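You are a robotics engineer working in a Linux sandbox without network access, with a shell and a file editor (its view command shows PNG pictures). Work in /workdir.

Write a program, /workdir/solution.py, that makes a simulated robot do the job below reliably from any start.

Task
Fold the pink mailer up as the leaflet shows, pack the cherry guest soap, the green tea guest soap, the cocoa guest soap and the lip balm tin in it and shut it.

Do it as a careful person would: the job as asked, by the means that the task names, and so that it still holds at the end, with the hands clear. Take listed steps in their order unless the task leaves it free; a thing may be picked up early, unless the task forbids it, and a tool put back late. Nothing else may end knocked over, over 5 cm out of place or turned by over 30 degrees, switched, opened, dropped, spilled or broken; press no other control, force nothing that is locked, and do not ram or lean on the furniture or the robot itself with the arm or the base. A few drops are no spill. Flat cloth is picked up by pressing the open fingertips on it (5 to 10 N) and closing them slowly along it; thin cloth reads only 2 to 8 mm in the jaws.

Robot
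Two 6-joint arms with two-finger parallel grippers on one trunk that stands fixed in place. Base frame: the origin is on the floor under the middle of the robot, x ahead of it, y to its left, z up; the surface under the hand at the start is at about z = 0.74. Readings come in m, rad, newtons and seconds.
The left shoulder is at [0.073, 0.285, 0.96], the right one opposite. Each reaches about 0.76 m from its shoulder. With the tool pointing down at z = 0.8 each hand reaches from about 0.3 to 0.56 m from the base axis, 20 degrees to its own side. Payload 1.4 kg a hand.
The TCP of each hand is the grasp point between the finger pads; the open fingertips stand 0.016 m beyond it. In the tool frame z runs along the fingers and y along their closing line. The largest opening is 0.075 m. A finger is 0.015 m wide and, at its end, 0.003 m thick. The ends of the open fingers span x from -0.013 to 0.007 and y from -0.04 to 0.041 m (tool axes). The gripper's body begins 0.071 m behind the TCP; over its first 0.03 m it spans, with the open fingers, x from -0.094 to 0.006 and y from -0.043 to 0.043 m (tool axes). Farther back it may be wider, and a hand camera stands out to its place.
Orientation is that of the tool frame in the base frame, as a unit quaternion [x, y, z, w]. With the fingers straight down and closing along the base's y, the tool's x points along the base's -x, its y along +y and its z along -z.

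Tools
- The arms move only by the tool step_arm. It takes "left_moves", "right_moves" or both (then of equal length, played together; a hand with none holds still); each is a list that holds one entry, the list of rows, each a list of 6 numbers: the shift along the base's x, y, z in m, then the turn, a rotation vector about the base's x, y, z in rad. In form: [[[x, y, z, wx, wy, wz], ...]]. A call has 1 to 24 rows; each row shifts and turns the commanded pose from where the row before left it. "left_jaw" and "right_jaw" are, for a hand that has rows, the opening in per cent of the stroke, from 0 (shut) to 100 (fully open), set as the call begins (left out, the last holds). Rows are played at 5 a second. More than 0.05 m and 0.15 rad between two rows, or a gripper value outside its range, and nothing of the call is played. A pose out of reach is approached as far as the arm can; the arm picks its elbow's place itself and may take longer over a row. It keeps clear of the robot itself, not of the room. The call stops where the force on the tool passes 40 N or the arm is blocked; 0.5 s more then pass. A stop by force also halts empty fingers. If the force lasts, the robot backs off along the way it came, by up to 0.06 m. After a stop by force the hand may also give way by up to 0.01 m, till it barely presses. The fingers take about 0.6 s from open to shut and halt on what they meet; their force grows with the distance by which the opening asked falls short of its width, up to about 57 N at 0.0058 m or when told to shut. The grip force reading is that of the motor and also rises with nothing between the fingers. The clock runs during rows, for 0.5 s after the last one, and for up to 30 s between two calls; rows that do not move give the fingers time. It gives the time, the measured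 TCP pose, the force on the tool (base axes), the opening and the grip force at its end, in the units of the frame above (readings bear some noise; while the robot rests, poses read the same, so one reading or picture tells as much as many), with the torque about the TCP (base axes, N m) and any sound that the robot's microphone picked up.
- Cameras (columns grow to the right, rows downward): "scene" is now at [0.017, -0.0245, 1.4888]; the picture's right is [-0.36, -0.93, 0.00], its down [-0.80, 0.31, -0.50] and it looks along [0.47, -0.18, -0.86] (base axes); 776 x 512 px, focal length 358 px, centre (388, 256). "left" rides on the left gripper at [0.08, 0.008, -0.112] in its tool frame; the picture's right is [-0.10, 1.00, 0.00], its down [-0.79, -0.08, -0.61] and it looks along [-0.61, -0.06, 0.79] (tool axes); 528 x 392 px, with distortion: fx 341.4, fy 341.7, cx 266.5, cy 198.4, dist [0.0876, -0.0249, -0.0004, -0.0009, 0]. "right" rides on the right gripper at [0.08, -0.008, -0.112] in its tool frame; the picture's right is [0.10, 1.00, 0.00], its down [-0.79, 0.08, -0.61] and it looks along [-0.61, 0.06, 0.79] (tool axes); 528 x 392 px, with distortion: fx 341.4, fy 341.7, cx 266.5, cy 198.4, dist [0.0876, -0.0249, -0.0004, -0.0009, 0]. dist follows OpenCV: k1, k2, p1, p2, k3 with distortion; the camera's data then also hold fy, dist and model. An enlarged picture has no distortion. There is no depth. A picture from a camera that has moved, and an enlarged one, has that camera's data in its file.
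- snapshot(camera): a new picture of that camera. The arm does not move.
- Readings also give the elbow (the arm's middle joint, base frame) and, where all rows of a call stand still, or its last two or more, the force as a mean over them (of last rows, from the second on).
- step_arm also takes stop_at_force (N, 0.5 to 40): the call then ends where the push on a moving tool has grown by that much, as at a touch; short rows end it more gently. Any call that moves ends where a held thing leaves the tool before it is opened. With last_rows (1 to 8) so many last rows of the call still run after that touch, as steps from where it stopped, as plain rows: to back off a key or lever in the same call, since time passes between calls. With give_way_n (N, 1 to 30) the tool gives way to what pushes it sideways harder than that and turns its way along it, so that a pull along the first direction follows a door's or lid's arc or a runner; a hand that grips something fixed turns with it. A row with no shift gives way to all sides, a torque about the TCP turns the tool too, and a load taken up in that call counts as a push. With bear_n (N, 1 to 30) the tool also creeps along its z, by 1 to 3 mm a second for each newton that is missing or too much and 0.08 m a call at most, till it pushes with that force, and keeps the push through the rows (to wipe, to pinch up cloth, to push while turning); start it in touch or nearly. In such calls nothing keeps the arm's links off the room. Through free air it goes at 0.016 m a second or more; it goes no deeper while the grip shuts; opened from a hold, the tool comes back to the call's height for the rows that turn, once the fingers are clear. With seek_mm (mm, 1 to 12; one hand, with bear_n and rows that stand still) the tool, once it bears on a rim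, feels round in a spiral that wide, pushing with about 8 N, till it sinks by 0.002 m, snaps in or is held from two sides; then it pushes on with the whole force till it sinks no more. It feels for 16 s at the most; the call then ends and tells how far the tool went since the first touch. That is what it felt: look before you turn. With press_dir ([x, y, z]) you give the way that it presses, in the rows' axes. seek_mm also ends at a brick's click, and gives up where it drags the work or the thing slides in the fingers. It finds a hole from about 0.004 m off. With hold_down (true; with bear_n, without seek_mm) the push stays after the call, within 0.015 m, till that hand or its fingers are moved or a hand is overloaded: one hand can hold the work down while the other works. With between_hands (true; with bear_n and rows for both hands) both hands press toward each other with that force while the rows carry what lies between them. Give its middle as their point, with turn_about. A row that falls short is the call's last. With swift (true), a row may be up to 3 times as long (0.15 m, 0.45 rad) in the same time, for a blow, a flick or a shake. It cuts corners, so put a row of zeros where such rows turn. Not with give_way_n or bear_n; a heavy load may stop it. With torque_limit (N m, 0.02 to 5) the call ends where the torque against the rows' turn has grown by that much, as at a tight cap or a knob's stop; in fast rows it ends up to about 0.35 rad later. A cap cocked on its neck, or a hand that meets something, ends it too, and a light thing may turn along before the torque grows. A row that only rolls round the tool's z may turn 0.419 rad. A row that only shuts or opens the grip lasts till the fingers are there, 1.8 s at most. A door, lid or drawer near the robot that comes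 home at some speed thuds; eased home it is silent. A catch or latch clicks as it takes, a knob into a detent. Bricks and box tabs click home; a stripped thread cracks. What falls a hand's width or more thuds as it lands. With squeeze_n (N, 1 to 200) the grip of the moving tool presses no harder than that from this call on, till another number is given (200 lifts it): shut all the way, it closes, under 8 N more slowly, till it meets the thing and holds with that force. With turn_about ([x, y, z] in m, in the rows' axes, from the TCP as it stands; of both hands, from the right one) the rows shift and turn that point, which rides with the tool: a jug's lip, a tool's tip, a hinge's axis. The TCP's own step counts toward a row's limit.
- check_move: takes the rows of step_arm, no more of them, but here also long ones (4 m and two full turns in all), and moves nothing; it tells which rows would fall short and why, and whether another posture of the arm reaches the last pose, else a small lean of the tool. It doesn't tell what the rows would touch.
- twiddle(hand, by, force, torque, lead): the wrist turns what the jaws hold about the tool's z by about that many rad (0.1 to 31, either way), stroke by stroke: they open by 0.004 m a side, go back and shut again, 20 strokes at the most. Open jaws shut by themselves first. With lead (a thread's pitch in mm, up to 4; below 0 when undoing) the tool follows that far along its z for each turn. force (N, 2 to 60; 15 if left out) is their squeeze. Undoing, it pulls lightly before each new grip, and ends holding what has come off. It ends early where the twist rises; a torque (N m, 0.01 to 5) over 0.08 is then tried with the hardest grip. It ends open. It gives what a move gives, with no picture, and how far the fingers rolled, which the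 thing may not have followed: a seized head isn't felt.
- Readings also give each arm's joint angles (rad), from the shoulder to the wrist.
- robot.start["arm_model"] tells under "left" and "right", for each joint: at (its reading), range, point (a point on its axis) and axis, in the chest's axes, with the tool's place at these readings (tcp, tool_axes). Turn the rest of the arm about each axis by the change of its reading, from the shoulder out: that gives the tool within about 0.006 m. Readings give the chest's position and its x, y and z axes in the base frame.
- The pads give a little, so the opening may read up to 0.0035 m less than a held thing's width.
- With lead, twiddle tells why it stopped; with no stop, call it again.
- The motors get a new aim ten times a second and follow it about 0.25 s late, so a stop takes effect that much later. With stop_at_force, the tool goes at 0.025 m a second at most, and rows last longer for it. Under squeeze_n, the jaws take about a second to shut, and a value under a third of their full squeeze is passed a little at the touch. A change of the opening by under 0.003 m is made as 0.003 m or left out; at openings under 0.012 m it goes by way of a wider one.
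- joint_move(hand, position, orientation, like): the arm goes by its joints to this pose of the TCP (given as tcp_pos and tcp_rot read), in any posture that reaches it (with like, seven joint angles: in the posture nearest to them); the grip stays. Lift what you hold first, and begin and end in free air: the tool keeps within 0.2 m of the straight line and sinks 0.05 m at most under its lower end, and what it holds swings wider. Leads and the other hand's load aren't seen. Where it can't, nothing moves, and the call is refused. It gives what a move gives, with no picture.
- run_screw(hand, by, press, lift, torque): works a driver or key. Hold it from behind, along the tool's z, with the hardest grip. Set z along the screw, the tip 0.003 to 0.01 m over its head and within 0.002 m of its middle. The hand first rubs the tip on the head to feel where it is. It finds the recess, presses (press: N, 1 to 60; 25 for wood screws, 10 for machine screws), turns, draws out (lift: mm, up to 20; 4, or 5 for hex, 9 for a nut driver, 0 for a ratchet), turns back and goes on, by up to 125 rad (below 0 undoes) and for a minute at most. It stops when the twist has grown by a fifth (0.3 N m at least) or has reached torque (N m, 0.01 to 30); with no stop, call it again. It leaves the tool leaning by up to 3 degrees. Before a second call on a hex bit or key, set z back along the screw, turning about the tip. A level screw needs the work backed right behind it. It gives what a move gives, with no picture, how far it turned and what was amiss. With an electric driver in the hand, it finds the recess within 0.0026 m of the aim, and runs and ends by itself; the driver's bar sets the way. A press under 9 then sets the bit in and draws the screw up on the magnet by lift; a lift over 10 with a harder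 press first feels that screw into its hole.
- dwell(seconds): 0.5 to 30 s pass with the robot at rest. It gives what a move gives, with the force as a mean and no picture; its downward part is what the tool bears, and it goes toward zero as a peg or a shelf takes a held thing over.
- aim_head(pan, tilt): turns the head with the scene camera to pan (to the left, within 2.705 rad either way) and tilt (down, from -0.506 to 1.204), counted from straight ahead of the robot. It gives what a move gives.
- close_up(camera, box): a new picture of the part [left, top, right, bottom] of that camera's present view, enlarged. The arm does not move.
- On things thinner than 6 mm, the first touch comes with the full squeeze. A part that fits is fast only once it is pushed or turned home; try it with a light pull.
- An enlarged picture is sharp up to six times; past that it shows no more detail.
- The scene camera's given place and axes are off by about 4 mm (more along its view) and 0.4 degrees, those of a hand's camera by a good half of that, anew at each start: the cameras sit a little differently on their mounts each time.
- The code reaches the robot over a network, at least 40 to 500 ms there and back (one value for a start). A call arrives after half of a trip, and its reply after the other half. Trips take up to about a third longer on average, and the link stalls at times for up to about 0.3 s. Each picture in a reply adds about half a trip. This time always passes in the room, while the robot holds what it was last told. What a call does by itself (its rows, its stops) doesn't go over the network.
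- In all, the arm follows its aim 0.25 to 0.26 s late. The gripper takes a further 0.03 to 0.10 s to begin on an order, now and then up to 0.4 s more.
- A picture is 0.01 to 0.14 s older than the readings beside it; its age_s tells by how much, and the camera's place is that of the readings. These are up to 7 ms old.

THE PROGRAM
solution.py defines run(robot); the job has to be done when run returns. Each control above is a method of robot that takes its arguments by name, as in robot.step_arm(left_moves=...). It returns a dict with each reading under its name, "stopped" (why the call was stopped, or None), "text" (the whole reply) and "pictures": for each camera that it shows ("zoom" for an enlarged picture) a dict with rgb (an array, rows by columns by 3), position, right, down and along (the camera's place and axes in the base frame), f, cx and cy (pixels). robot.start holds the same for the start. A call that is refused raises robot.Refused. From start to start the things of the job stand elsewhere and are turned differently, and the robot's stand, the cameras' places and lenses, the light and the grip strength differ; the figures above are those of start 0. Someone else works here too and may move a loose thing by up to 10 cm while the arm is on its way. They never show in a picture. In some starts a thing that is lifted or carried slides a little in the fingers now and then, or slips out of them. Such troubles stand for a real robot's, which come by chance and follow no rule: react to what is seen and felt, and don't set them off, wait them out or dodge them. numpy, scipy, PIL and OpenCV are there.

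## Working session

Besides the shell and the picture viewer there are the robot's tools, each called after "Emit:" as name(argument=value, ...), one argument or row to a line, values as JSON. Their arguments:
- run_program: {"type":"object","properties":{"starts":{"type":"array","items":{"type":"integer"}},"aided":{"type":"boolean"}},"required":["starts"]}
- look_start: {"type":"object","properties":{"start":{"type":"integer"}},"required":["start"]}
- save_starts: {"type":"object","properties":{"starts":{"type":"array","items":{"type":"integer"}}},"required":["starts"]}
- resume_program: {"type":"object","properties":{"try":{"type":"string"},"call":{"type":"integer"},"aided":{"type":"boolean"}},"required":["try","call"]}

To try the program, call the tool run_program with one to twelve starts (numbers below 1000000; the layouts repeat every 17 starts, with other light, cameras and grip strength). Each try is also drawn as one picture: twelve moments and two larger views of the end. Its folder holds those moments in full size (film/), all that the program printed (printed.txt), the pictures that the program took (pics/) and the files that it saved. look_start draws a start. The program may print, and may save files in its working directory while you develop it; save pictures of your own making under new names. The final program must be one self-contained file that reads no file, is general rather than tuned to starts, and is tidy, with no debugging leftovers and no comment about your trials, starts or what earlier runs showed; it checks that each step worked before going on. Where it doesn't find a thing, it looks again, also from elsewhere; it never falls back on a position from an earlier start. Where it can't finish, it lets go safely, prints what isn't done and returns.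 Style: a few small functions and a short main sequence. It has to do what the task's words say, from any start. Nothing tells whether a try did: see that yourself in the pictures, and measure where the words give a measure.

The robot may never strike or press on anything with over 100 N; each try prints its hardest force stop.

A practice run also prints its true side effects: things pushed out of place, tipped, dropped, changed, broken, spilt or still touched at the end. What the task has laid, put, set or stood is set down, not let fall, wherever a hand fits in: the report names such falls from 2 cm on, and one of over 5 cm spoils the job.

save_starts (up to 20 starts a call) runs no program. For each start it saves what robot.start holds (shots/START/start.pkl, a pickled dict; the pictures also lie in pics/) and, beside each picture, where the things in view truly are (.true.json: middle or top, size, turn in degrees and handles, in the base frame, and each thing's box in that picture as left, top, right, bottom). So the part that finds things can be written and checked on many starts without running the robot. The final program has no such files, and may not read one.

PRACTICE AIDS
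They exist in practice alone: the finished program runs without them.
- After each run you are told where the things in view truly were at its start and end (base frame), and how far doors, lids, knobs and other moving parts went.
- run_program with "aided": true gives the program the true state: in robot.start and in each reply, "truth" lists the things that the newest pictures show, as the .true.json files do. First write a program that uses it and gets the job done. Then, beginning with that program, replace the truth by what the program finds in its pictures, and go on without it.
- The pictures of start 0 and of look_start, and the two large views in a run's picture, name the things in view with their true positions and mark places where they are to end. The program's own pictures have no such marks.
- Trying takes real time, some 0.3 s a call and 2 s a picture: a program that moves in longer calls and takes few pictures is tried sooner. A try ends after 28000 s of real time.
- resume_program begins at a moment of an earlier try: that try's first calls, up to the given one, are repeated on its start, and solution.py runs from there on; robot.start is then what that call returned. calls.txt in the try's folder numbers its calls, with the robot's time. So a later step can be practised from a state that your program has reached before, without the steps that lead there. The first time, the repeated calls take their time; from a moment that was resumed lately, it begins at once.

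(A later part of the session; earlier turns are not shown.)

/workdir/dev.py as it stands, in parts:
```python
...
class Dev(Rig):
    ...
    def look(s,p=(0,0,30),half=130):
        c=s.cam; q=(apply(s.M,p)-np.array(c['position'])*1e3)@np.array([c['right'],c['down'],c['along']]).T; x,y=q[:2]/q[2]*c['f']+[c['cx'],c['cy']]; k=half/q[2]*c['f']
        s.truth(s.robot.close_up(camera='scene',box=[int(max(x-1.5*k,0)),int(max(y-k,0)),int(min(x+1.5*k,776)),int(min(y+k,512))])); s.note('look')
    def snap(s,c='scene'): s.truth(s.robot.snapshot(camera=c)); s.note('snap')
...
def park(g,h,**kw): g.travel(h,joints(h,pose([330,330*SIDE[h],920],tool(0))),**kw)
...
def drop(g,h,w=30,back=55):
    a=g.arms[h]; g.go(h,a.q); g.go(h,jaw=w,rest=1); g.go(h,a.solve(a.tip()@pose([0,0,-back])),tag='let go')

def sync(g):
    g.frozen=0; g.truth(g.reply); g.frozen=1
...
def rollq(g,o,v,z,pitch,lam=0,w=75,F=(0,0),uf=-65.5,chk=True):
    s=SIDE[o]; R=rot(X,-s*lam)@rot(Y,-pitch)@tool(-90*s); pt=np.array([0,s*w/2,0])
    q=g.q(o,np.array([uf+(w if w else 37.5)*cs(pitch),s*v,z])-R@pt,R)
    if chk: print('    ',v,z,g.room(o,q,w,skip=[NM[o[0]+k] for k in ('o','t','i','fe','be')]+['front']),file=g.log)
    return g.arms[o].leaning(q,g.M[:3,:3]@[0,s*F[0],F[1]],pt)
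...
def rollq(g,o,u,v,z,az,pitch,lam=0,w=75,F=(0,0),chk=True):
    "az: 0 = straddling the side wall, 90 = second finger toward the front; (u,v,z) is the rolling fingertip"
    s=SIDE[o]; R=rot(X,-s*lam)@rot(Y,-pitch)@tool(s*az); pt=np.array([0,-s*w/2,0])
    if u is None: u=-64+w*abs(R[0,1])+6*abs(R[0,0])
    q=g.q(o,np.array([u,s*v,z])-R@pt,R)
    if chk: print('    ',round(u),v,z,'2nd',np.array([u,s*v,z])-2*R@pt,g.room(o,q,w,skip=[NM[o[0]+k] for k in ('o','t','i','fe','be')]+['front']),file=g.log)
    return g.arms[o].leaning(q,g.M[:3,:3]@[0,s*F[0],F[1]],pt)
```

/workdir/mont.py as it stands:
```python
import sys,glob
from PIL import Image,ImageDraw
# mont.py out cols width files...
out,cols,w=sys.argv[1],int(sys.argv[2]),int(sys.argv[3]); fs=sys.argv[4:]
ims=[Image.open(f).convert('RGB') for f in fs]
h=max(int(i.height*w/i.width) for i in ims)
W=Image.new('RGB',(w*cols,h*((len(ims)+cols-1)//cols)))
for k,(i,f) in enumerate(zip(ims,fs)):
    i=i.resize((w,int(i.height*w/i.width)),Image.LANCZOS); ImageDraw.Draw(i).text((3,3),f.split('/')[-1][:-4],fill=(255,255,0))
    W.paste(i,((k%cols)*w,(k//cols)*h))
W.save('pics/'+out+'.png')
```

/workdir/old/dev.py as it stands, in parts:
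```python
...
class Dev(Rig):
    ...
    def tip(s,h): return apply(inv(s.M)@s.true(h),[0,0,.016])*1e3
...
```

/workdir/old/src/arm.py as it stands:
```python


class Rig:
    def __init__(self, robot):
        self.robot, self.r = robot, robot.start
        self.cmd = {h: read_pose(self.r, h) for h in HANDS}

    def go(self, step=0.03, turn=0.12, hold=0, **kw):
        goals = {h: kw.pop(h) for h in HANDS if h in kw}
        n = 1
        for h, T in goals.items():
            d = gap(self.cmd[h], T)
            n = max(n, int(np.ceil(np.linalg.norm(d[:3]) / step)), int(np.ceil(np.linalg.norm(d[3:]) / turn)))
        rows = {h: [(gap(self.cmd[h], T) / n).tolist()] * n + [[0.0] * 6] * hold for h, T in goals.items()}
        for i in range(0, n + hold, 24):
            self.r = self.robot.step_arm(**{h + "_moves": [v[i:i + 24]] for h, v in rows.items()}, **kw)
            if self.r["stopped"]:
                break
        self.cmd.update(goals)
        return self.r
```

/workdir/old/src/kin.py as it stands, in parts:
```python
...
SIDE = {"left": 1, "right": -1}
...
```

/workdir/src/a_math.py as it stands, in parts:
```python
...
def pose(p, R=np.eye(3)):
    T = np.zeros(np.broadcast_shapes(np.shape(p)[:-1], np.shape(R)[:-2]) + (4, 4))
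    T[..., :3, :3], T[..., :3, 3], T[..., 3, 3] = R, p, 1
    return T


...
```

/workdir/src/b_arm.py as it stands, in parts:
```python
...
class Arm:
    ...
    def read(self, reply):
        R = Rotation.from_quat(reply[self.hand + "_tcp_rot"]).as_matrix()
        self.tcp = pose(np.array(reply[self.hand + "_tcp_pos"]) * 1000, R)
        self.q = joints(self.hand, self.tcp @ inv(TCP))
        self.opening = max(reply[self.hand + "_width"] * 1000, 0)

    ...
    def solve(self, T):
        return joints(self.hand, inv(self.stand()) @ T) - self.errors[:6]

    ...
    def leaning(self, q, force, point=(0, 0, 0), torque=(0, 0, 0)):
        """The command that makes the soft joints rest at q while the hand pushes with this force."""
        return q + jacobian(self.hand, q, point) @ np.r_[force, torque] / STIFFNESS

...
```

```bash
cd /workdir && cat src/a_math.py src/b_arm.py src/c_card.py src/e_rig.py; cat runs/080_start14/solution.py
```

```text
import numpy as np
import cv2
from scipy.spatial.transform import Rotation

X, Y, Z = np.eye(3)
SIDE = {"left": 1, "right": -1}
OTHER = {"left": "right", "right": "left"}
TABLE = 740.0


def spin(v):
    return cv2.Rodrigues(np.asarray(v, float))[0]


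def rot(axis, degrees):
    return spin(np.asarray(axis, float) / np.linalg.norm(axis) * np.radians(degrees))


def turns(axis, angle):
    """Rotation matrices about a coordinate axis, for an array of angles in rad."""
    R = np.zeros(np.shape(angle) + (3, 3))
    i, j = (axis + 1) % 3, (axis + 2) % 3
    R[..., axis, axis] = 1
    R[..., i, i] = R[..., j, j] = np.cos(angle)
    R[..., j, i] = np.sin(angle)
    R[..., i, j] = -R[..., j, i]
    return R


def pose(p, R=np.eye(3)):
    T = np.zeros(np.broadcast_shapes(np.shape(p)[:-1], np.shape(R)[:-2]) + (4, 4))
    T[..., :3, :3], T[..., :3, 3], T[..., 3, 3] = R, p, 1
    return T


def inv(T):
    return pose(-T[:3, :3].T @ T[:3, 3], T[:3, :3].T)


def apply(T, p):
    return np.asarray(p, float) @ T[:3, :3].T + T[:3, 3]


def about(point, R):
    """The turn R about a point."""
    return pose(point - R @ np.asarray(point, float), R)


def gap(A, B):
    """The shift and the rotation vector that lead from one pose to another."""
    return np.r_[B[:3, 3] - A[:3, 3], Rotation.from_matrix(B[:3, :3] @ A[:3, :3].T).as_rotvec()]


def norm(v):
    return np.linalg.norm(v, axis=-1)


# The arms. The working point of a hand is the middle between its fingertips.
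DOWN = np.diag([-1.0, 1.0, -1.0])
UPPER, FORE, CRANK, WRIST = 263.93, 245.0, 60.06, 74.73
TIP, TCP = np.array([44.0, 0.0, 181.56]), pose([0, 0, -16.0])
LOW = np.array([-2.583, -1.536, 0.5, -1.536, -1.536, -2.059])
HIGH = np.array([3.019, 2.059, 3.054, 1.536, 1.536, 2.059])
STIFFNESS = np.array([80, 80, 80, 10, 10, 10]) * 1000.0
FRICTION = np.radians([0.3, 0.8, 0.5, 0.5, 0.4, 0.3])
SHELF = np.array([[-1000, -440, 795], [162, 440, 860]])

# Spheres that cover an arm: link (6 hand, 3 wrist, 2 forearm), x, y, z, radius, and whether it rides on a finger.
# Those with a y have a twin on the other side.
BALLS = [(6, 0, 1, -5, 5, 1), (6, -1, 2, -15, 7, 1), (6, -4, 2, -26, 9, 1), (6, -17, 2, -26, 6, 1), (6, -3, 3, -42, 9, 1),
         (6, -16, 3, -42, 9, 1), (6, -30, 3, -40, 7, 1), (6, -4, 6, -60, 11, 1), (6, -24, 6, -60, 11, 1),
         (6, -46, 6, -58, 10, 1), (6, -6, 10, -80, 13, 1), (6, -35, 10, -78, 13, 1), (6, -62, 10, -76, 13, 1),
         (6, -85, 12, -79, 13, 1), (6, -10, 30, -100, 15, 0), (6, -44, 30, -100, 15, 0), (6, -82, 30, -101, 15, 0),
         (6, -10, 0, -100, 15, 0), (6, -84, 0, -111, 20, 0), (6, -44, 0, -134, 31, 0), (6, -45, 0, -177, 33, 0),
         (6, 84, 0, -137, 20, 0), (6, 45, 0, -140, 10, 0), (6, 10, 0, -140, 10, 0),
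         (3, -73, 0, 78, 30, 0), (3, -71, 0, 51, 30, 0), (3, -5, 0, 4, 49, 0),
         (2, -60, 0, 195, 38, 0), (2, -60, 0, 135, 37, 0), (2, -60, 0, 75, 40, 0)]
BALLS = np.array(BALLS + [(k, x, -y, z, r, -f) for k, x, y, z, r, f in BALLS if y], float)
RADII = BALLS[:, 4]
AT_TIP = (BALLS[:, 0] == 6) & (BALLS[:, 3] > -30)


def shoulder(hand):
    return np.array([60.0, 300.0 * SIDE[hand], 960.0])


def chain(hand, q):
    """The frames of the six joints and of the fingertips, for an array of joint angles."""
    s = SIDE[hand]
    steps = ((shoulder(hand), 2, -s), (20 * X, 1, 1), (UPPER * Z, 1, 1), ([-CRANK, 0, FORE], 1, 1),
             (WRIST * Z, 0, -s), (0 * Z, 2, -s))
    frames = [np.eye(4)]
    for k, (link, axis, sign) in enumerate(steps):
        frames.append(frames[-1] @ pose(link, turns(axis, sign * q[..., k])))
    return frames[1:] + [frames[-1] @ pose(TIP)]


def joints(hand, T):
    """The joint angles for an array of fingertip poses; out of reach, the elbow's angle falls under its range."""
    s, R = SIDE[hand], T[..., :3, :3]
    w = T[..., :3, 3] - R @ TIP - shoulder(hand)
    yaw = np.arctan2(w[..., 1], w[..., 0])
    R = turns(2, -yaw) @ R
    pitch = np.arctan2(R[..., 0, 2], R[..., 2, 2]) % (2 * np.pi)
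    R = turns(1, -pitch) @ R
    r, z = norm(w[..., :2]) - 20 - WRIST * np.sin(pitch), w[..., 2] - WRIST * np.cos(pitch)
    fore = np.hypot(FORE, CRANK)
    c = (r * r + z * z - UPPER ** 2 - fore ** 2) / (2 * UPPER * fore)
    bend = np.arccos(np.clip(c, -1, 1))
    q2 = np.arctan2(r, z) - np.arctan2(fore * np.sin(bend), UPPER + fore * np.cos(bend))
    q3 = bend + np.arctan2(CRANK, FORE) - np.maximum(c - 1, 0) * 10
    return np.stack([-s * yaw, q2, q3, pitch - q2 - q3, -s * np.arctan2(-R[..., 1, 2], R[..., 2, 2]),
                     -s * np.arctan2(-R[..., 0, 1], R[..., 0, 0])], -1)


def jacobian(hand, q, point=(0, 0, 0)):
    """How a point of the hand shifts (three columns) and the hand turns (three more) with each joint."""
    frames, s = chain(hand, q), SIDE[hand]
    axes = np.array([F[:3, :3] @ a for F, a in zip(frames, (-s * Z, Y, Y, Y, -s * X, -s * Z))])
    return np.c_[np.cross(axes, apply(frames[6], point) - np.array(frames)[:6, :3, 3]), axes]


def spheres(hand, q, opening):
    frames, local = chain(hand, q), BALLS[:, 1:4] + np.outer(BALLS[:, 5], Y) * opening / 2
    centres = np.zeros(q.shape[:-1] + (len(BALLS), 3), np.float32)
    for k in (2, 3, 6):
        on = BALLS[:, 0] == k
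        centres[..., on, :] = local[on] @ np.swapaxes(frames[k][..., :3, :3], -1, -2) + frames[k][..., None, :3, 3]
    return centres


def shelf_gap(centres):
    to_shelf = norm(np.maximum(0, np.maximum(SHELF[0] - centres, centres - SHELF[1])))
    return (np.minimum(to_shelf, norm(abs(centres) - shoulder("left")) - 62) - RADII).min(-1)


def arm_gap(a, b):
    d = (a * a).sum(-1)[..., :, None] + (b * b).sum(-1)[..., None, :] - 2 * a @ np.swapaxes(b, -1, -2)
    return (np.sqrt(np.maximum(d, 0)) - RADII[:, None] - RADII).min((-1, -2))


class Arm:
    """One arm: its joints as read and as commanded, and the errors between what is read and what is true."""

    def __init__(self, hand, reply):
        self.hand, self.errors = hand, np.zeros(17)
        self.read(reply)
        self.aim = self.q

    def read(self, reply):
        R = Rotation.from_quat(reply[self.hand + "_tcp_rot"]).as_matrix()
        self.tcp = pose(np.array(reply[self.hand + "_tcp_pos"]) * 1000, R)
        self.q = joints(self.hand, self.tcp @ inv(TCP))
        self.opening = max(reply[self.hand + "_width"] * 1000, 0)

    def stand(self, errors=None):
        e = self.errors if errors is None else errors
        return pose(e[12:15]) @ about(shoulder(self.hand), spin([e[15], e[16], 0]))

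    def tip(self, q=None, errors=None):
        e = self.errors if errors is None else errors
        return self.stand(e) @ chain(self.hand, (self.q if q is None else q) + e[:6])[6]

    def solve(self, T):
        return joints(self.hand, inv(self.stand()) @ T) - self.errors[:6]

    def balls(self, q, opening):
        return apply(self.stand(), spheres(self.hand, q + self.errors[:6], opening))

    def leaning(self, q, force, point=(0, 0, 0), torque=(0, 0, 0)):
        """The command that makes the soft joints rest at q while the hand pushes with this force."""
        return q + jacobian(self.hand, q, point) @ np.r_[force, torque] / STIFFNESS

    def push(self):
        """The force with which the fingertips push, from how far the joints trail their command."""
        J = jacobian(self.hand, self.q)[:, :3]
        return np.linalg.lstsq(J / (STIFFNESS * FRICTION)[:, None], (self.aim - self.q) / FRICTION, rcond=None)[0]


# The mailer as a flat drawing: x toward the lid, y to the left, from the middle of its floor.
# A panel is given by its parent, a point on its crease, the axis about which it folds up, and its outline.
CARD = 3.0
EAR = [(67.3, 100), (67.3, 156.8), (70.5, 160), (109.8, 160), (122.7, 137), (125.5, 100)]
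PANELS = {
    "base": (None, None, None, [(-64, -103.2), (-64, 103.2), (64, 103.2), (64, -103.2)]),
    "front": ("base", (-64, 0), Y, [(-64, -101.3), (-127, -101.3), (-127, -10.3), (-121.5, -9), (-118, -5.5), (-116.5, 0),
                                    (-118, 5.5), (-121.5, 9), (-127, 10.3), (-127, 101.3), (-64, 101.3)]),
    "back": ("base", (64, 0), -Y, [(64, -101.3), (64, 101.3), (127.3, 101.3), (127.3, -101.3)]),
    "lid": ("back", (127.3, 0), -Y, [(127.3, -93.7), (127.3, 93.7), (252, 93.7), (252, -93.7)]),
    "tuck": ("lid", (251, 0), -Y, [(251, -88.3), (251, 88.3), (288, 88.3), (296, 86.7), (303, 82), (307.8, 75), (309.5, 67),
                                   (309.5, -67), (307.8, -75), (303, -82), (296, -86.7), (288, -88.3)]),
}
for _h, _s in SIDE.items():
    for _name, _parent, _v, _shape in (
            ("front ear", "front", 99.8, [(-u, v) for u, v in EAR]),
            ("back ear", "back", 99.8, EAR),
            ("outer", "base", 103.2, [(-64.2, 103.2), (-65.3, 110), (-65.3, 167.6), (65.3, 167.6), (65.3, 110), (64.2, 103.2)]),
            ("top", _h + " outer", 166.4, [(-61.3, 166.4), (-61.2, 173.1), (61.2, 173.1), (61.3, 166.4)]),
            ("inner", _h + " top", 173.1, [(-61.2, 173.1), (-58.2, 234.5), (58.2, 234.5), (61.2, 173.1)]),
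            ("wing", "lid", 91.4, [(129.8, 91.4), (131, 102), (135.5, 111), (143, 120), (153, 129), (166, 138), (182, 147),
                                   (226.2, 147), (246, 91.4)])):
        PANELS[f"{_h} {_name}"] = (_parent, (0, _s * _v), _s * X, [(u, _s * v) for u, v in _shape])
SLOTS = [[(a * 20.5, b * 95), (a * 20.5, b * 99.5), (a * 47, b * 99.5), (a * 47, b * 95)] for a in (1, -1) for b in (1, -1)]


def frames(M, angles):
    """Where each panel's part of the flat drawing lies, with the floor at M and the creases at these angles."""
    out = {}
    for name, (parent, at, axis, _) in PANELS.items():
        out[name] = out[parent] @ about([*at, CARD / 2], rot(axis, angles.get(name, 0.0))) if parent else M
    return out


def prism(outline, low, high):
    """The bounding planes (rows of normal and offset) of a convex prism: always eight sides, then its two faces."""
    hull = cv2.approxPolyDP(cv2.convexHull(np.float32(outline), clockwise=False), 2.0, True)[:, 0].astype(float)
    d = np.roll(hull, -1, 0) - hull
    n = np.c_[d[:, 1], -d[:, 0]] / norm(d)[:, None]
    sides = np.c_[n, np.zeros(len(n)), -(n @ np.array(outline).T).max(1)]
    return np.r_[sides[np.arange(8) % len(sides)], [[0, 0, -1, low], [0, 0, 1, -high]]]


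PRISMS = {name: prism(panel[3], 0, CARD) for name, panel in PANELS.items()}


def solid_gap(centres, radii, planes):
    """The least distance between the spheres and the prisms."""
    planes = np.float32(planes).transpose(1, 0, 2)
    d = planes[..., :3] @ np.float32(centres).reshape(-1, 3).T + planes[..., 3:]
    d = np.hypot(np.maximum(d[:8].max(0), 0), np.maximum(d[8:].max(0), 0)).min(0)
    return (d.reshape(centres.shape[:-1]) - radii).min(-1)


class Trouble(Exception):
    pass


def tool(yaw, lean=0, toward=0):
    """Fingers down, turned by yaw, then leaned to point toward that azimuth (degrees)."""
    return rot(rot(Z, toward) @ -Y, lean) @ rot(Z, yaw) @ DOWN


ANY_WAY = np.array([tool(yaw, lean, toward) for lean in range(0, 91, 10) for toward in range(0, 360 if lean else 1, 20)
                    for yaw in range(0, 360, 15)])
MARGINS = np.array([6, 10, 8, 6, 12])


class Rig:
    """The robot with what is known of its surroundings, and the ways to move among them."""

    def __init__(self, robot):
        self.robot, self.reply = robot, robot.start
        self.arms = {hand: Arm(hand, robot.start) for hand in SIDE}
        self.M, self.angles, self.clutter = None, {}, {}
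        self.random = np.random.default_rng(0)

    def solids(self, angles={}, skip=()):
        parts = frames(angles.get("floor", self.M), {**self.angles, **angles}) if self.M is not None else {}
        return [PRISMS[name] @ inv(T) for name, T in parts.items() if name not in skip] + \
               [planes for name, planes in self.clutter.items() if name not in skip]

    def room(self, hand, q, opening, angles={}, skip=(), other=True, touching=True):
        """For joint angles: the slack to the joints' ends (degrees) and the gaps to shelf, table, things and other arm."""
        arm, mate = self.arms[hand], self.arms[OTHER[hand]]
        read, true = spheres(hand, q, opening), arm.balls(q, opening)
        use = ~AT_TIP if touching else RADII > 0
        gaps = [np.degrees(np.minimum(q - LOW, HIGH - q).min(-1)), np.minimum(shelf_gap(read), shelf_gap(true) + 5),
                (true[..., 2] - RADII)[..., use].min(-1) - TABLE, np.full(q.shape[:-1], 99.0), np.full(q.shape[:-1], 99.0)]
        if solids := self.solids(angles, skip):
            gaps[3] = solid_gap(true[..., use, :], RADII[use], solids)
        if other:
            gaps[4] = np.minimum(arm_gap(read, spheres(mate.hand, mate.aim, mate.opening)),
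                                 arm_gap(true, mate.balls(mate.q, mate.opening)) + 5)
        return np.stack(gaps, -1)

    def play(self, paths, step=30.0, turn=0.12, rest=0, **options):
        """Leads each given hand through its list of joint angles; returns whether all went as told."""
        rows = {}
        for hand, path in paths.items():
            arm, poses = self.arms[hand], []
            for a, b in zip([arm.aim] + list(path), path):
                fine = chain(hand, np.linspace(a, b, 9))[6] @ TCP
                d = np.array([gap(A, B) for A, B in zip(fine, fine[1:])])
                count = int(8 * max(norm(d[:, :3]).max() / step, norm(d[:, 3:]).max() / turn)) + 1
                poses += list(chain(hand, np.linspace(a, b, count + 1)[1:])[6] @ TCP)
            poses = [chain(hand, arm.aim)[6] @ TCP] + poses
            rows[hand] = [(gap(A, B) * [0.001, 0.001, 0.001, 1, 1, 1]).tolist() for A, B in zip(poses, poses[1:])]
            arm.aim = path[-1]
        count = max(map(len, rows.values())) + rest
        for i in range(0, count, 24):
            moves = {hand + "_moves": [(r + [[0.0] * 6] * count)[i:min(i + 24, count)]] for hand, r in rows.items()}
            self.reply = self.robot.step_arm(**moves, **options)
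            for arm in self.arms.values():
                arm.read(self.reply)
            if self.reply["stopped"] or any("out of reach" in key for key in self.reply):
                for arm in self.arms.values():
                    arm.aim = arm.q
                return False
        return True

    def go(self, hand, *path, jaw=None, **options):
        if jaw is not None:
            options[hand + "_jaw"] = float(np.clip(jaw / 0.75, 0, 100))
        return self.play({hand: path or [self.arms[hand].aim]}, **options)

    def route(self, hand, goal, opening, skip=()):
        """A clear way through joint space, by growing a tree from either end and then cutting corners."""
        start = self.arms[hand].aim
        ends = self.room(hand, np.array([start, goal]), opening, skip=skip, touching=False)
        weights = np.array([4, 4, 3, 2, 2, 1])

        def clear(a, b):
            q = np.linspace(a, b, int(norm((b - a) * weights) / 0.1) + 2)
            need = MARGINS * [1, 1.5, 3, 3, 2]
            for end, at in zip(ends, (start, goal)):
                need = np.minimum(need, end - 1 + 12 * norm((q - at) * weights)[:, None])
            return (self.room(hand, q, opening, skip=skip, touching=False) >= need).all()

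        trees, way = [[[start]], [[goal]]], [start, goal] if clear(start, goal) else None
        for k in range(600):
            if way:
                break
            mine, theirs = trees[k % 2], trees[1 - k % 2]
            to = np.clip(start + self.random.random() * (goal - start) + self.random.normal(0, 0.2 + k / 600, 6), LOW, HIGH)
            branch = min(mine, key=lambda b: norm((b[-1] - to) * weights))
            to = branch[-1] + (to - branch[-1]) * min(1, self.random.uniform(0.3, 1.5) / norm((to - branch[-1]) * weights))
            if clear(branch[-1], to):
                mine.append(branch + [to])
                near = min(theirs, key=lambda b: norm((b[-1] - to) * weights))
                if clear(to, near[-1]):
                    way = (mine[-1] + near[::-1])[::1 - 2 * (k % 2)]
        if not way:
            return None
        short = [0]
        while short[-1] < len(way) - 1:
            i = short[-1]
            short.append(next(j for j in range(len(way) - 1, i, -1) if j == i + 1 or clear(way[i], way[j])))
        return [way[i] for i in short[1:]]

    def travel(self, hand, goal, jaw=None, skip=()):
        opening = self.arms[hand].opening
        way = self.route(hand, goal, opening if jaw is None else max(jaw, opening), skip)
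        if way is None or not self.go(hand, *way, jaw=jaw):
            raise Trouble(f"the {hand} hand finds no clear way")
exec(open('/workdir/dev.py').read())
def run(robot):
    g=Dev(robot,14,('073_start14',108)); o='left'; h='right'; arm=g.arms[o]; s=SIDE[o]; sync(g); a=g.arms[h]
    G=held(g,h); P=lambda *k,**kw:rollq(g,o,*k,**kw)
    H=lambda F,f=0,N=10:carry(g,h,'F',G,[{'F':F}],F=[0,s*f,-N])
    g.go(o,*glide(g,o,P(-40,135,98,78,26,30,0)),tag='turn')
    g.play({o:[P(-6,112,102,78,26,20,75,(-2,0))],h:H(90,2)},left_jaw=100,step=10); g.look((0,40,70),170)
    for u,v,z,F in ((-5,92,103,(-3,-1)),(-2,73,88,(-2,-4)),(None,66,84,(-1,-5))):
        g.play({o:[P(u,v,z,78,26,15,75,F)],h:H(91,-F[0])},step=10)
    g.look((0,40,70),170)
    g.go(h,a.q); g.go(h,jaw=20,rest=1); T=a.tip(); g.go(h,a.solve(pose(part(g,'F',{})[:3,0]*-50)@T),tag='let go'); g.snap(); sync(g)
    n='rbe'; B0=g.angles['back']; e0=g.angles[NM[n]]
    Gs=[grip((64+hh,-s*(99.8+r)),180+s*an,f) for hh,r in ((22,30),(28,36),(18,38)) for an in range(-70,71,7) for f in (1,-1)]
    sts=[{'B':B0,n:e0},{'B':76,n:e0},{'B':92,n:e0}]
    G=choose_grip(g,h,n,Gs,sts,skip=('ro','rt','ri','B','rfe'),w=30,back=45)
    take(g,h,n,G,w=30,back=45)
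    g.go(h,*carry(g,h,n,G,sts[1:],F=[0,0,-4],T=[0,-100,0]),tag='erect'); g.angles.update(back=90)
    g.look((0,0,70),170)
    for v,z,p,l,w,F in ((64,80,26,12,70,(-1,-5)),(58,69,22,6,66,(0,-4)),(54,50,14,0,60,(1,-4)),(60,42,10,0,58,(2,-4))):
        g.go(o,P(None,v,z,78,p,l,w,F),step=8,jaw=w)
    g.look((0,60,70),150)
    u=-10
    g.go(o,P(u,62,41,70,5,0,75,(2,-4)),jaw=75,step=8)
    g.go(o,*[P(u,64,40,az,0,0,75,(2,-3)) for az in (55,40,25,10,0)],tag='straddle'); g.look((0,60,70),150)
```

```bash
cd /workdir && cat > solution.py <<'E'
exec(open('/workdir/dev.py').read())
def run(robot):
    g=Dev(robot,14,('080_start14',128)); o='left'; h='right'; arm=g.arms[o]; s=SIDE[o]; sync(g); a=g.arms[h]
    P=lambda *k,**kw:rollq(g,o,*k,**kw)
    g.go(o,P(-8,62,42,70,12,0,75,(2,-4)),jaw=75,step=8)
    g.go(o,*[P(-6,62,40,az,p,0,75,(2,-3)) for az,p in ((55,16),(40,20),(25,22),(10,23),(0,23))],tag='straddle'); g.look((0,60,70),150)
    for v,z,w in ((62,34,62),(66,28,48),(72,20,38),(77,13,31)):
        g.go(o,P(-6,v,z,0,23,0,w,(1,-2)),jaw=w,step=6,squeeze_n=12)
    g.look((0,60,70),150)
    for S in (15,30,200):
        g.go(o,P(-6,92,13,0,23,0,14,(0,-1)),jaw=0,step=8,rest=3,squeeze_n=S,tag=f'S{S}'); g.snap()
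    g.look((0,60,70),150)
E
cat last.sh
```

```text
d=$(ls -d runs/* | sort | tail -1); echo $d; cat $d/log.txt; f=$(ls $d/pics/*zoom*.png 2>/dev/null | grep -v /000_); [ -n "$f" ] && python3 mont.py m ${1:-2} ${2:-600} $f
```

Emit:
resume_program(
  try="runs/080_start14",
  call=128,
  aided=true,
)

```text
start 14: the program ran to its end; ended at 202 s after 15 calls; force stops 0; side effects: mailer right back ear is still touched; mailer left side is still touched; mailer left inner is still touched; picture: runs/083_start14/film.png
truly, at the start (base frame, m): pink mailer middle [0.412, -0.109, 0.741], turned -109.0 degrees; cherry guest soap middle [0.509, 0.232, 0.757], turned 64.0 degrees; pink mailer inside top [0.416, -0.11, 0.743], turned -109.0 degrees; green tea guest soap middle [0.419, 0.276, 0.757], turned 64.0 degrees; cocoa guest soap middle [0.371, -0.4, 0.757], turned -90.0 degrees; lip balm tin middle [0.471, -0.4, 0.757], turned -90.0 degrees; pink mailer right outer wall middle [0.367, -0.236, 0.741], turned to 0.0 degrees (shut 90.0, open 0.0); pink mailer right wall top middle [0.356, -0.269, 0.741], turned to 0.0 degrees (shut 90.0, open 0.0); pink mailer right inner wall middle [0.344, -0.302, 0.741], turned to 0.0 degrees (shut 90.0, open 0.0); pink mailer right back ear middle [0.458, -0.261, 0.741], turned to 0.0 degrees (shut 90.0, open 0.0); pink mailer right front ear middle [0.28, -0.199, 0.741], turned to -0.0 degrees (shut 90.0, open 0.0); sample board middle [0.421, -0.4, 0.744], turned -90.0 degrees; pink mailer back wall middle [0.502, -0.14, 0.741], turned to -0.0 degrees (shut 90.0, open 0.0); pink mailer front wall middle [0.322, -0.077, 0.741], turned to 0.0 degrees (shut 90.0, open 0.0); pink mailer right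 lid wing middle [0.554, -0.281, 0.741], turned to 0.0 degrees (shut 90.0, open 0.0); pink mailer left front ear middle [0.365, 0.044, 0.741], turned to -0.0 degrees (shut 90.0, open 0.0)
truly, at the end (base frame, m): pink mailer middle [0.418, -0.101, 0.741], turned -109.0 degrees; cherry guest soap middle [0.509, 0.233, 0.757], turned 66.0 degrees; green tea guest soap middle [0.419, 0.276, 0.757], turned 64.0 degrees; cocoa guest soap middle [0.371, -0.4, 0.757], turned -90.0 degrees; lip balm tin middle [0.471, -0.4, 0.757], turned -90.0 degrees; pink mailer left front ear middle [0.414, 0.007, 0.775], turned to 89.6 degrees (shut 90.0, open 0.0); pink mailer left inner wall middle [0.45, -0.009, 0.776], turned to 110.5 degrees (shut 90.0, open 0.0); pink mailer left outer wall middle [0.452, -0.003, 0.773], turned to 90.0 degrees (shut 90.0, open 0.0); pink mailer right back ear middle [0.419, -0.224, 0.772], turned to 54.6 degrees (shut 90.0, open 0.0); pink mailer left wall top middle [0.45, -0.006, 0.806], turned to 69.6 degrees (shut 90.0, open 0.0); pink mailer right outer wall middle [0.375, -0.228, 0.744], turned to 4.2 degrees (shut 90.0, open 0.0); pink mailer right wall top middle [0.364, -0.261, 0.746], turned to 1.0 degrees (shut 90.0, open 0.0); pink mailer right front ear middle [0.338, -0.198, 0.774], turned to 51.6 degrees (shut 90.0, open 0.0); pink mailer right inner wall middle [0.353, -0.294, 0.75], turned to 1.1 degrees (shut 90.0, open 0.0); pink mailer right lid wing middle [0.442, -0.231, 0.868], turned to 1.3 degrees (shut 90.0, open 0.0); pink mailer front wall middle [0.354, -0.079, 0.773], turned to 83.3 degrees (shut 90.0, open 0.0)
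truly, parts that move: pink mailer right outer wall turns from 90 (shut) to 0 (open) degrees: 0 at the start, 0 to 29.3 on the way, 4.2 at the end; pink mailer right wall top turns from 90 (shut) to 0 (open) degrees: 0 at the start, 0 to 1.2 on the way, 1 at the end; pink mailer right inner wall turns from 90 (shut) to 0 (open) degrees: 0 at the start, 0 to 1.2 on the way, 1.1 at the end; pink mailer right back ear turns from 90 (shut) to 0 (open) degrees: 0 at the start, 0 to 55.9 on the way, 54.6 at the end; pink mailer right front ear turns from 90 (shut) to 0 (open) degrees: -0 at the start, -0 to 55.4 on the way, 51.6 at the end; pink mailer back wall turns from 90 (shut) to 0 (open) degrees: -0 at the start, -0 to -0 on the way, -0 at the end; pink mailer front wall turns from 90 (shut) to 0 (open) degrees: 0 at the start, 0 to 89.3 on the way, 83.3 at the end; pink mailer right lid wing turns from 90 (shut) to 0 (open) degrees: 0 at the start, 0 to 1.3 on the way, 1.3 at the end
```

```bash
cd /workdir && sh last.sh 3 520
```

```text
runs/083_start14
     -8 62 42 2nd [-76.9  87.7  27.3] [ 26.9 138.3  59.1  30.3 109.7]
129  l[-53.8  80.9  20.8] P[-0.4  2.3 -0.4] w75.0/0 rbe=55.1 li=50.8 lt=95.3 M([0.416, -0.1, 0.741], -108.0, 0)
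     -6 62 40 2nd [-65.1 105.   23.1] [ 42.9 122.2  54.2  20.5 133.7]
     -6 62 40 2nd [-51.3 119.5  23.5] [ 58.3 111.9  54.1  13.6 148. ]
     -6 62 40 2nd [-35.4 130.   28.1] [ 63.8 112.7  58.6   8.4 145.8]
     -6 62 40 2nd [-18.  135.9  34.9] [ 61.1 121.4  65.5   6.8 144. ]
     -6 62 40 2nd [ -6. 137.  40.] [ 57.7 131.1  70.8   4.3 143. ]
130 straddle l[-17.2 108.6  31.9] P[-0.3  2.1  0.7] w75.0/0 rbe=54.1 lt=93 lo=88.3 ro=4.3 li=46.1 M([0.417, -0.099, 0.741], -108.0, 0)
131 look  
     -6 62 34 2nd [ -6. 124.  34.] [ 57.1 128.6  64.8   4.6 143. ]
132  l[-13.7  99.6  32.5] P[ 0.6  0.7 -1.4] w63.4/1 lt=92.3 li=44.8 M([0.418, -0.098, 0.741], -109.0, 0)
     -6 66 28 2nd [ -6. 114.  28.] [ 57.  127.3  58.8   4.8 147.1]
133  l[-11.7  93.1  28.3] P[ 0.9  0.9 -2.4] w48.8/1 li=48.8 rbe=53.5
     -6 72 20 2nd [ -6. 110.  20.] [ 57.6 127.5  50.8   4.8 149.7]
134  l[-9.  92.9 23. ] P[ 1.2  0.8 -3.8] w40.0/0 li=53.4
     -6 77 13 2nd [ -6. 108.  13.] [ 58.2 127.9  43.8   4.8 151. ]
135  l[-8.1 96.  17.4] P[ 1.3  0.2 -4.7] w30.4/1 lfe=89.9 li=64.5 lo=89 lt=92.7
136 look  
     -6 92 13 2nd [ -6. 106.  13.] [ 59.2 129.9  43.8   4.5 157.5]
137 S15 l[-7.8 97.9 17.3] P[ 1.7 -0.3 -4.3] w22.5/11 li=76.6 lt=88 M([0.418, -0.099, 0.741], -109.0, 0)
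138 snap  
     -6 92 13 2nd [ -6. 106.  13.] [ 59.2 129.9  43.8   4.5 157.5]
139 S30 l[ -8.4 100.4  17.4] P[ 1.8 -0.6 -4.4] w8.9/25 li=110.4 lo=90 rbe=54.6 lt=69.6 M([0.418, -0.101, 0.742], -109.0, 0)
140 snap  
     -6 92 13 2nd [ -6. 106.  13.] [ 59.2 129.9  43.8   4.5 157.5]
141 S200 l[ -8.1 100.9  17.5] P[ 1.8 -0.7 -4.4] w8.5/41  M([0.418, -0.101, 0.741], -109.0, 0)
142 snap  
143 look  
```

View /workdir/pics/m.png

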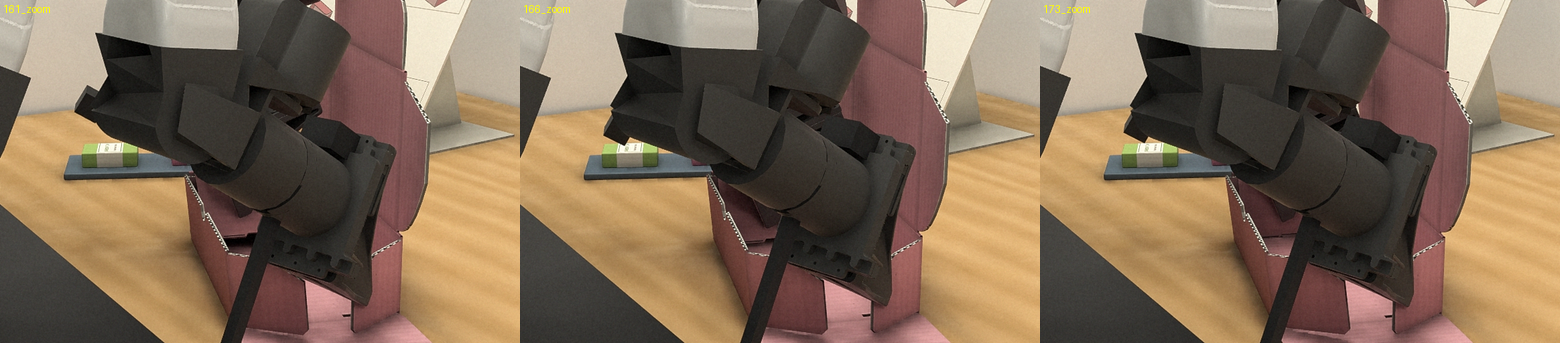

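```bash
cd /workdir && cat > solution.py <<'E'
exec(open('/workdir/dev.py').read())
def run(robot):
    g=Dev(robot,14,('083_start14',141)); o='left'; h='right'; arm=g.arms[o]; s=SIDE[o]; sync(g); a=g.arms[h]
    P=lambda *k,**kw:rollq(g,o,*k,chk=False,**kw)
    T=lambda:print('     ',g.reply['text'][-330:],file=g.log)
    T()
    g.go(o,P(-8,96,15,0,23,0,9,(0,-10)),jaw=0,step=4,rest=2,squeeze_n=15,tag='push'); T(); g.snap()
    g.go(o,P(-8,96,8,0,23,0,9,(0,-14)),jaw=0,step=4,rest=2,tag='push'); T(); g.snap()
    g.go(o,arm.q); g.go(o,jaw=30,rest=3,tag='open'); T();  g.snap()
    g.go(o,arm.solve(arm.tip()@pose([0,0,-90])),tag='up'); drop(g,h); g.snap()
    park(g,h); g.look((0,30,50),130)
E
```

```text
(no output)
```

Emit:
resume_program(
  try="runs/083_start14",
  call=141,
  aided=true,
)

```text
start 14: the program ran to its end; ended at 219 s after 14 calls; force stops 0; side effects: none; picture: runs/084_start14/film.png
truly, at the start (base frame, m): pink mailer middle [0.412, -0.109, 0.741], turned -109.0 degrees; cherry guest soap middle [0.509, 0.232, 0.757], turned 64.0 degrees; pink mailer inside top [0.416, -0.11, 0.743], turned -109.0 degrees; green tea guest soap middle [0.419, 0.276, 0.757], turned 64.0 degrees; cocoa guest soap middle [0.371, -0.4, 0.757], turned -90.0 degrees; lip balm tin middle [0.471, -0.4, 0.757], turned -90.0 degrees; pink mailer right outer wall middle [0.367, -0.236, 0.741], turned to 0.0 degrees (shut 90.0, open 0.0); pink mailer right wall top middle [0.356, -0.269, 0.741], turned to 0.0 degrees (shut 90.0, open 0.0); pink mailer right inner wall middle [0.344, -0.302, 0.741], turned to 0.0 degrees (shut 90.0, open 0.0); pink mailer right back ear middle [0.458, -0.261, 0.741], turned to 0.0 degrees (shut 90.0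, open 0.0); pink mailer right front ear middle [0.28, -0.199, 0.741], turned to -0.0 degrees (shut 90.0, open 0.0); sample board middle [0.421, -0.4, 0.744], turned -90.0 degrees; pink mailer back wall middle [0.502, -0.14, 0.741], turned to -0.0 degrees (shut 90.0, open 0.0); pink mailer front wall middle [0.322, -0.077, 0.741], turned to 0.0 degrees (shut 90.0, open 0.0); pink mailer right lid wing middle [0.554, -0.281, 0.741], turned to 0.0 degrees (shut 90.0, open 0.0); pink mailer left front ear middle [0.365, 0.044, 0.741], turned to -0.0 degrees (shut 90.0, open 0.0)
truly, at the end (base frame, m): pink mailer middle [0.418, -0.099, 0.741], turned -109.0 degrees; cherry guest soap middle [0.509, 0.233, 0.757], turned 66.0 degrees; pink mailer inside top [0.421, -0.1, 0.743], turned -109.0 degrees; green tea guest soap middle [0.419, 0.276, 0.757], turned 64.0 degrees; cocoa guest soap middle [0.371, -0.4, 0.757], turned -90.0 degrees; lip balm tin middle [0.471, -0.4, 0.757], turned -90.0 degrees; pink mailer left inner wall middle [0.455, 0.008, 0.814], turned to 54.2 degrees (shut 90.0, open 0.0); pink mailer left front ear middle [0.402, 0.023, 0.781], turned to 69.5 degrees (shut 90.0, open 0.0); pink mailer left wall top middle [0.464, 0.034, 0.796], turned to 42.8 degrees (shut 90.0, open 0.0); pink mailer left outer wall middle [0.458, 0.017, 0.767], turned to 53.6 degrees (shut 90.0, open 0.0); pink mailer left back ear middle [0.502, -0.012, 0.78], turned to 70.8 degrees (shut 90.0, open 0.0); pink mailer front wall middle [0.343, -0.073, 0.769], turned to 62.2 degrees (shut 90.0, open 0.0); pink mailer left lid wing middle [0.566, -0.028, 0.857], turned to 0.2 degrees (shut 90.0, open 0.0); pink mailer right inner wall middle [0.352, -0.288, 0.77],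 turned to 1.1 degrees (shut 90.0, open 0.0); pink mailer back wall middle [0.49, -0.124, 0.77], turned to 65.6 degrees (shut 90.0, open 0.0); pink mailer right wall top middle [0.363, -0.257, 0.759], turned to 1.0 degrees (shut 90.0, open 0.0)
truly, parts that move: pink mailer right outer wall turns from 90 (shut) to 0 (open) degrees: 0 at the start, 0 to 15.5 on the way, 15.5 at the end; pink mailer right wall top turns from 90 (shut) to 0 (open) degrees: 0 at the start, 0 to 1 on the way, 1 at the end; pink mailer right inner wall turns from 90 (shut) to 0 (open) degrees: 0 at the start, 0 to 1.1 on the way, 1.1 at the end; pink mailer right back ear turns from 90 (shut) to 0 (open) degrees: 0 at the start, 0 to 55.7 on the way, 53.1 at the end; pink mailer right front ear turns from 90 (shut) to 0 (open) degrees: -0 at the start, -0 to 51.6 on the way, 50.7 at the end; pink mailer back wall turns from 90 (shut) to 0 (open) degrees: -0 at the start, -0 to 89.6 on the way, 65.6 at the end; pink mailer front wall turns from 90 (shut) to 0 (open) degrees: 0 at the start, 0 to 85.3 on the way, 62.2 at the end; pink mailer right lid wing turns from 90 (shut) to 0 (open) degrees: 0 at the start, 0 to 1.3 on the way, 1.3 at the end
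```

```bash
cd /workdir && sh last.sh 1 800
```

```text
runs/084_start14
      ]
right_width: 0.0021
right_finger_force: 59.3
right_joint angles: [0.126, 0.483, 0.0, 2.779, -1.065, 1.384, -0.136]
right_elbow: [0.2021, -0.2819, 1.1937]
left joints allow a turn about the tool's z of: [2.443, -1.745]
chest position: [-0.0003, 0.0002, 0.96]
chest axes: [[1.0, 0.0, 0.0001], [0.0, 1.0, 0.0], [-0.0001, 0.0, 1.0]]
142 push l[-15.8 101.8  15.5] P[  0.6   0.1 -10.2] w8.5/40  M([0.418, -0.101, 0.741], -109.0, 0)
      ]
right_width: 0.0021
right_finger_force: 58.8
right_joint angles: [0.126, 0.483, 0.0, 2.779, -1.066, 1.384, -0.136]
right_elbow: [0.2021, -0.2819, 1.1937]
left joints allow a turn about the tool's z of: [2.443, -1.745]
chest position: [-0.0004, 0.0002, 0.96]
chest axes: [[1.0, 0.0, 0.0002], [0.0, 1.0, 0.0], [-0.0002, 0.0, 1.0]]
143 snap  
144 push l[-16.6 101.5  14.3] P[  2.   -0.  -17.2] w8.5/41 
      ]
right_width: 0.0021
right_finger_force: 59.5
right_joint angles: [0.126, 0.483, 0.0, 2.779, -1.066, 1.384, -0.136]
right_elbow: [0.2021, -0.2819, 1.1937]
left joints allow a turn about the tool's z of: [2.443, -1.745]
chest position: [-0.0005, 0.0002, 0.96]
chest axes: [[1.0, 0.0, 0.0003], [0.0, 1.0, 0.0], [-0.0003, 0.0, 1.0]]
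145 snap  
146  l[-14.2 101.8  17.9] P[ 0.2 -0.2 -1.1] w8.5/41 
147 open l[-14.6 100.8  17.4] P[ 0.2 -0.1 -1.1] w29.5/1 li=99
      ]
right_width: 0.0021
right_finger_force: 58.9
right_joint angles: [0.126, 0.485, 0.0, 2.779, -1.066, 1.384, -0.136]
right_elbow: [0.2021, -0.2819, 1.1937]
left joints allow a turn about the tool's z of: [2.443, -1.745]
chest position: [-0.0002, 0.0002, 0.96]
chest axes: [[1.0, 0.0, 0.0001], [0.0, 1.0, 0.0], [-0.0001, 0.0, 1.0]]
148 snap  lfe=89.5
149 up l[-46.2  99.6  95.3] P[-1.2  0.4  2.4] w29.5/0 rbe=53.7 li=54.2 lfe=69.9 lt=42.8 lo=54 M([0.418, -0.099, 0.741], -109.0, 0)
150  r[  28.4 -123.6   29.8] P[ 0.6  0.2 -0.7] w2.1/59  M([0.418, -0.099, 0.742], -109.0, 0)
151  r[  28.5 -123.9   29.6] P[ 0.3  0.1 -0. ] w30.1/0 ro=15.5 rbe=53.1 lfe=69.5 rfe=50.7 F=62.2 M([0.418, -0.099, 0.741], -109.0, 0)
152 let go r[  -5.4 -146.5   62.1] P[-6.9 -5.1  8.5] w30.1/0 
153 snap  
154  r[  -7.7 -247.2  175.8] P[ 0.3 -0.4  4.5] w30.1/0 B=65.6 LID=-0.4
155 look  lbe=70.8
```

```bash
cd /workdir && cat > solution.py <<'E'
exec(open('/workdir/dev.py').read())
def run(robot):
    g=Dev(robot,14,('083_start14',139)); o='left'; h='right'; arm=g.arms[o]; s=SIDE[o]; sync(g); a=g.arms[h]
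    P=lambda *k,**kw:rollq(g,o,*k,chk=False,**kw)
    q0=arm.q
    for N in (15,22,28):
        g.go(o,arm.leaning(q0,[0,0,-N]),step=4,turn=.03,rest=1,tag=f'push{N}'); g.snap()
    g.go(o,arm.q)
    if g.angles['left top']<80:
        g.go(o,jaw=14,rest=2,tag='open'); g.snap()
        g.go(o,jaw=0,rest=5,squeeze_n=8,tag='S8'); g.snap()
        q0=arm.q
        g.go(o,arm.leaning(q0,[0,0,-12]),step=4,turn=.03,rest=1,tag=f'push'); g.snap()
        g.go(o,arm.q)
    g.go(o,jaw=30,rest=3,tag='open');  g.snap()
    g.go(o,arm.solve(arm.tip()@pose([0,0,-90])),tag='up'); g.snap()
E
```

```text
(no output)
```

Emit:
resume_program(
  try="runs/083_start14",
  call=139,
  aided=true,
)

```text
start 14: the program ran to its end; ended at 224 s after 18 calls; force stops 0; side effects: mailer right back ear is still touched; picture: runs/085_start14/film.png
truly, at the start (base frame, m): pink mailer middle [0.412, -0.109, 0.741], turned -109.0 degrees; cherry guest soap middle [0.509, 0.232, 0.757], turned 64.0 degrees; pink mailer inside top [0.416, -0.11, 0.743], turned -109.0 degrees; green tea guest soap middle [0.419, 0.276, 0.757], turned 64.0 degrees; cocoa guest soap middle [0.371, -0.4, 0.757], turned -90.0 degrees; lip balm tin middle [0.471, -0.4, 0.757], turned -90.0 degrees; pink mailer right outer wall middle [0.367, -0.236, 0.741], turned to 0.0 degrees (shut 90.0, open 0.0); pink mailer right wall top middle [0.356, -0.269, 0.741], turned to 0.0 degrees (shut 90.0, open 0.0); pink mailer right inner wall middle [0.344, -0.302, 0.741], turned to 0.0 degrees (shut 90.0, open 0.0); pink mailer right back ear middle [0.458, -0.261, 0.741], turned to 0.0 degrees (shut 90.0, open 0.0); pink mailer right front ear middle [0.28, -0.199, 0.741], turned to -0.0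 degrees (shut 90.0, open 0.0); sample board middle [0.421, -0.4, 0.744], turned -90.0 degrees; pink mailer back wall middle [0.502, -0.14, 0.741], turned to -0.0 degrees (shut 90.0, open 0.0); pink mailer front wall middle [0.322, -0.077, 0.741], turned to 0.0 degrees (shut 90.0, open 0.0); pink mailer right lid wing middle [0.554, -0.281, 0.741], turned to 0.0 degrees (shut 90.0, open 0.0); pink mailer left front ear middle [0.365, 0.044, 0.741], turned to -0.0 degrees (shut 90.0, open 0.0)
truly, at the end (base frame, m): pink mailer middle [0.418, -0.099, 0.741], turned -109.0 degrees; pink mailer inside top [0.422, -0.1, 0.743], turned -109.0 degrees; green tea guest soap middle [0.419, 0.276, 0.757], turned 64.0 degrees; cocoa guest soap middle [0.371, -0.4, 0.757], turned -90.0 degrees; lip balm tin middle [0.471, -0.4, 0.757], turned -90.0 degrees; pink mailer right back ear middle [0.419, -0.223, 0.772], turned to 53.8 degrees (shut 90.0, open 0.0); pink mailer right outer wall middle [0.374, -0.227, 0.744], turned to 3.9 degrees (shut 90.0, open 0.0); pink mailer right wall top middle [0.363, -0.259, 0.746], turned to 1.0 degrees (shut 90.0, open 0.0); pink mailer left inner wall middle [0.455, 0.007, 0.814], turned to 54.4 degrees (shut 90.0, open 0.0); pink mailer left front ear middle [0.403, 0.022, 0.781], turned to 69.9 degrees (shut 90.0, open 0.0); pink mailer right inner wall middle [0.352, -0.292, 0.75], turned to 1.1 degrees (shut 90.0, open 0.0); pink mailer right front ear middle [0.325, -0.191, 0.779], turned to 51.5 degrees (shut 90.0, open 0.0); pink mailer left wall top middle [0.464, 0.033, 0.796], turned to 42.7 degrees (shut 90.0, open 0.0); pink mailer left outer wall middle [0.458, 0.016, 0.767], turned to 53.9 degrees (shut 90.0, open 0.0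); pink mailer right lid wing middle [0.441, -0.229, 0.868], turned to 1.3 degrees (shut 90.0, open 0.0); pink mailer left lid wing middle [0.517, -0.011, 0.868], turned to 0.2 degrees (shut 90.0, open 0.0)
truly, parts that move: pink mailer right outer wall turns from 90 (shut) to 0 (open) degrees: 0 at the start, 0 to 4.5 on the way, 3.9 at the end; pink mailer right wall top turns from 90 (shut) to 0 (open) degrees: 0 at the start, 0 to 1 on the way, 1 at the end; pink mailer right inner wall turns from 90 (shut) to 0 (open) degrees: 0 at the start, 0 to 1.1 on the way, 1.1 at the end; pink mailer right back ear turns from 90 (shut) to 0 (open) degrees: 0 at the start, 0 to 55.7 on the way, 53.8 at the end; pink mailer right front ear turns from 90 (shut) to 0 (open) degrees: -0 at the start, -0 to 51.6 on the way, 51.5 at the end; pink mailer back wall turns from 90 (shut) to 0 (open) degrees: -0 at the start, -0 to 89.9 on the way, 89.9 at the end; pink mailer front wall turns from 90 (shut) to 0 (open) degrees: 0 at the start, 0 to 85.3 on the way, 82.6 at the end; pink mailer right lid wing turns from 90 (shut) to 0 (open) degrees: 0 at the start, 0 to 1.3 on the way, 1.3 at the end
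```

```bash
cd /workdir && sh last.sh 1 800; cat $(ls -d runs/* | sort | tail -1)/calls.txt | tail -16 | cut -c1-200
```

```text
runs/085_start14
140 push15 l[-17.7 100.5  14.9] P[ -0.2   0.1 -14.1] w8.5/41  M([0.418, -0.101, 0.741], -109.0, 0)
141 snap  
142 push22 l[-20.  100.9  13. ] P[ -0.4   0.2 -20.6] w8.5/41  M([0.418, -0.101, 0.742], -109.0, 0)
143 snap  
144 push28 l[-23.3 102.    9.2] P[ -0.8   0.3 -25.7] w8.5/41 
145 snap  
146  l[-15.3 100.5  17.6] P[-0.  -0.3 -2.3] w8.5/41  M([0.418, -0.101, 0.741], -109.0, 0)
147 open l[-16.5 100.1  16.6] P[-0.2 -0.  -1.5] w13.7/0 lfe=89.5 li=107.4
148 snap  
149 S8 l[-16.6 100.4  16.3] P[-0.6  0.1 -0.6] w10.0/5 li=109.6 M([0.418, -0.1, 0.741], -109.0, 0)
150 snap  
151 push l[-19.2 101.   10.6] P[-1.2  0.4 -8.8] w10.2/5 
152 snap  
153  l[-17.3 100.1  12.2] P[-0.  -0.1 -0.6] w10.0/5 
154 open l[-16.9  99.3  12.6] P[-0.1  0.3 -0.2] w30.1/0 lo=89.1 li=100.1 lt=66.6 F=82.6
155 snap  
156 up l[-48.2  98.9  90.8] P[-0.8  0.2  1.6] w30.1/0 rbe=53.8 li=54.4 lfe=69.9 lt=42.7 lo=54 M([0.418, -0.099, 0.741], -109.0, 0)
157 snap  
142 207.0 s step_arm
143 207.1 s snapshot
144 209.7 s step_arm
145 209.8 s snapshot
146 211.5 s step_arm
147 212.9 s step_arm
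148 213.1 s snapshot
149 215.2 s step_arm
150 215.3 s snapshot
151 219.0 s step_arm
152 219.1 s snapshot
153 220.2 s step_arm
154 221.9 s step_arm
155 222.1 s snapshot
156 223.6 s step_arm
157 223.7 s snapshot
```

```bash
cd /workdir && cat > solution.py <<'E'
exec(open('/workdir/dev.py').read())
def run(robot):
    g=Dev(robot,14,('083_start14',139)); o='left'; h='right'; arm=g.arms[o]; s=SIDE[o]; sync(g); a=g.arms[h]
    P=lambda *k,**kw:rollq(g,o,*k,chk=False,**kw)
    S=lambda:print('        ',[g.seen.get('left '+k) for k in ('outer','top','inner','front ear')],file=g.log)
    q0=arm.q; T0=arm.tip()
    up=lambda d:arm.solve(pose([0,0,d])@T0)
    for sq in (10,13,18):
        g.go(o,up(8),jaw=13,rest=2,tag='open'); S()
        g.go(o,jaw=0,rest=5,squeeze_n=sq,tag=f'S{sq}'); S()
        g.go(o,arm.leaning(up(-8),[0,0,-sq*.8]),step=3,turn=.02,rest=1,tag=f'push'); S()
        if g.angles['left top']>75: break
    g.go(o,arm.q)
    g.go(o,jaw=30,rest=3,tag='open');  g.snap()
    g.go(o,arm.solve(arm.tip()@pose([0,0,-90])),tag='up'); g.snap()
E
```

```text
(no output)
```

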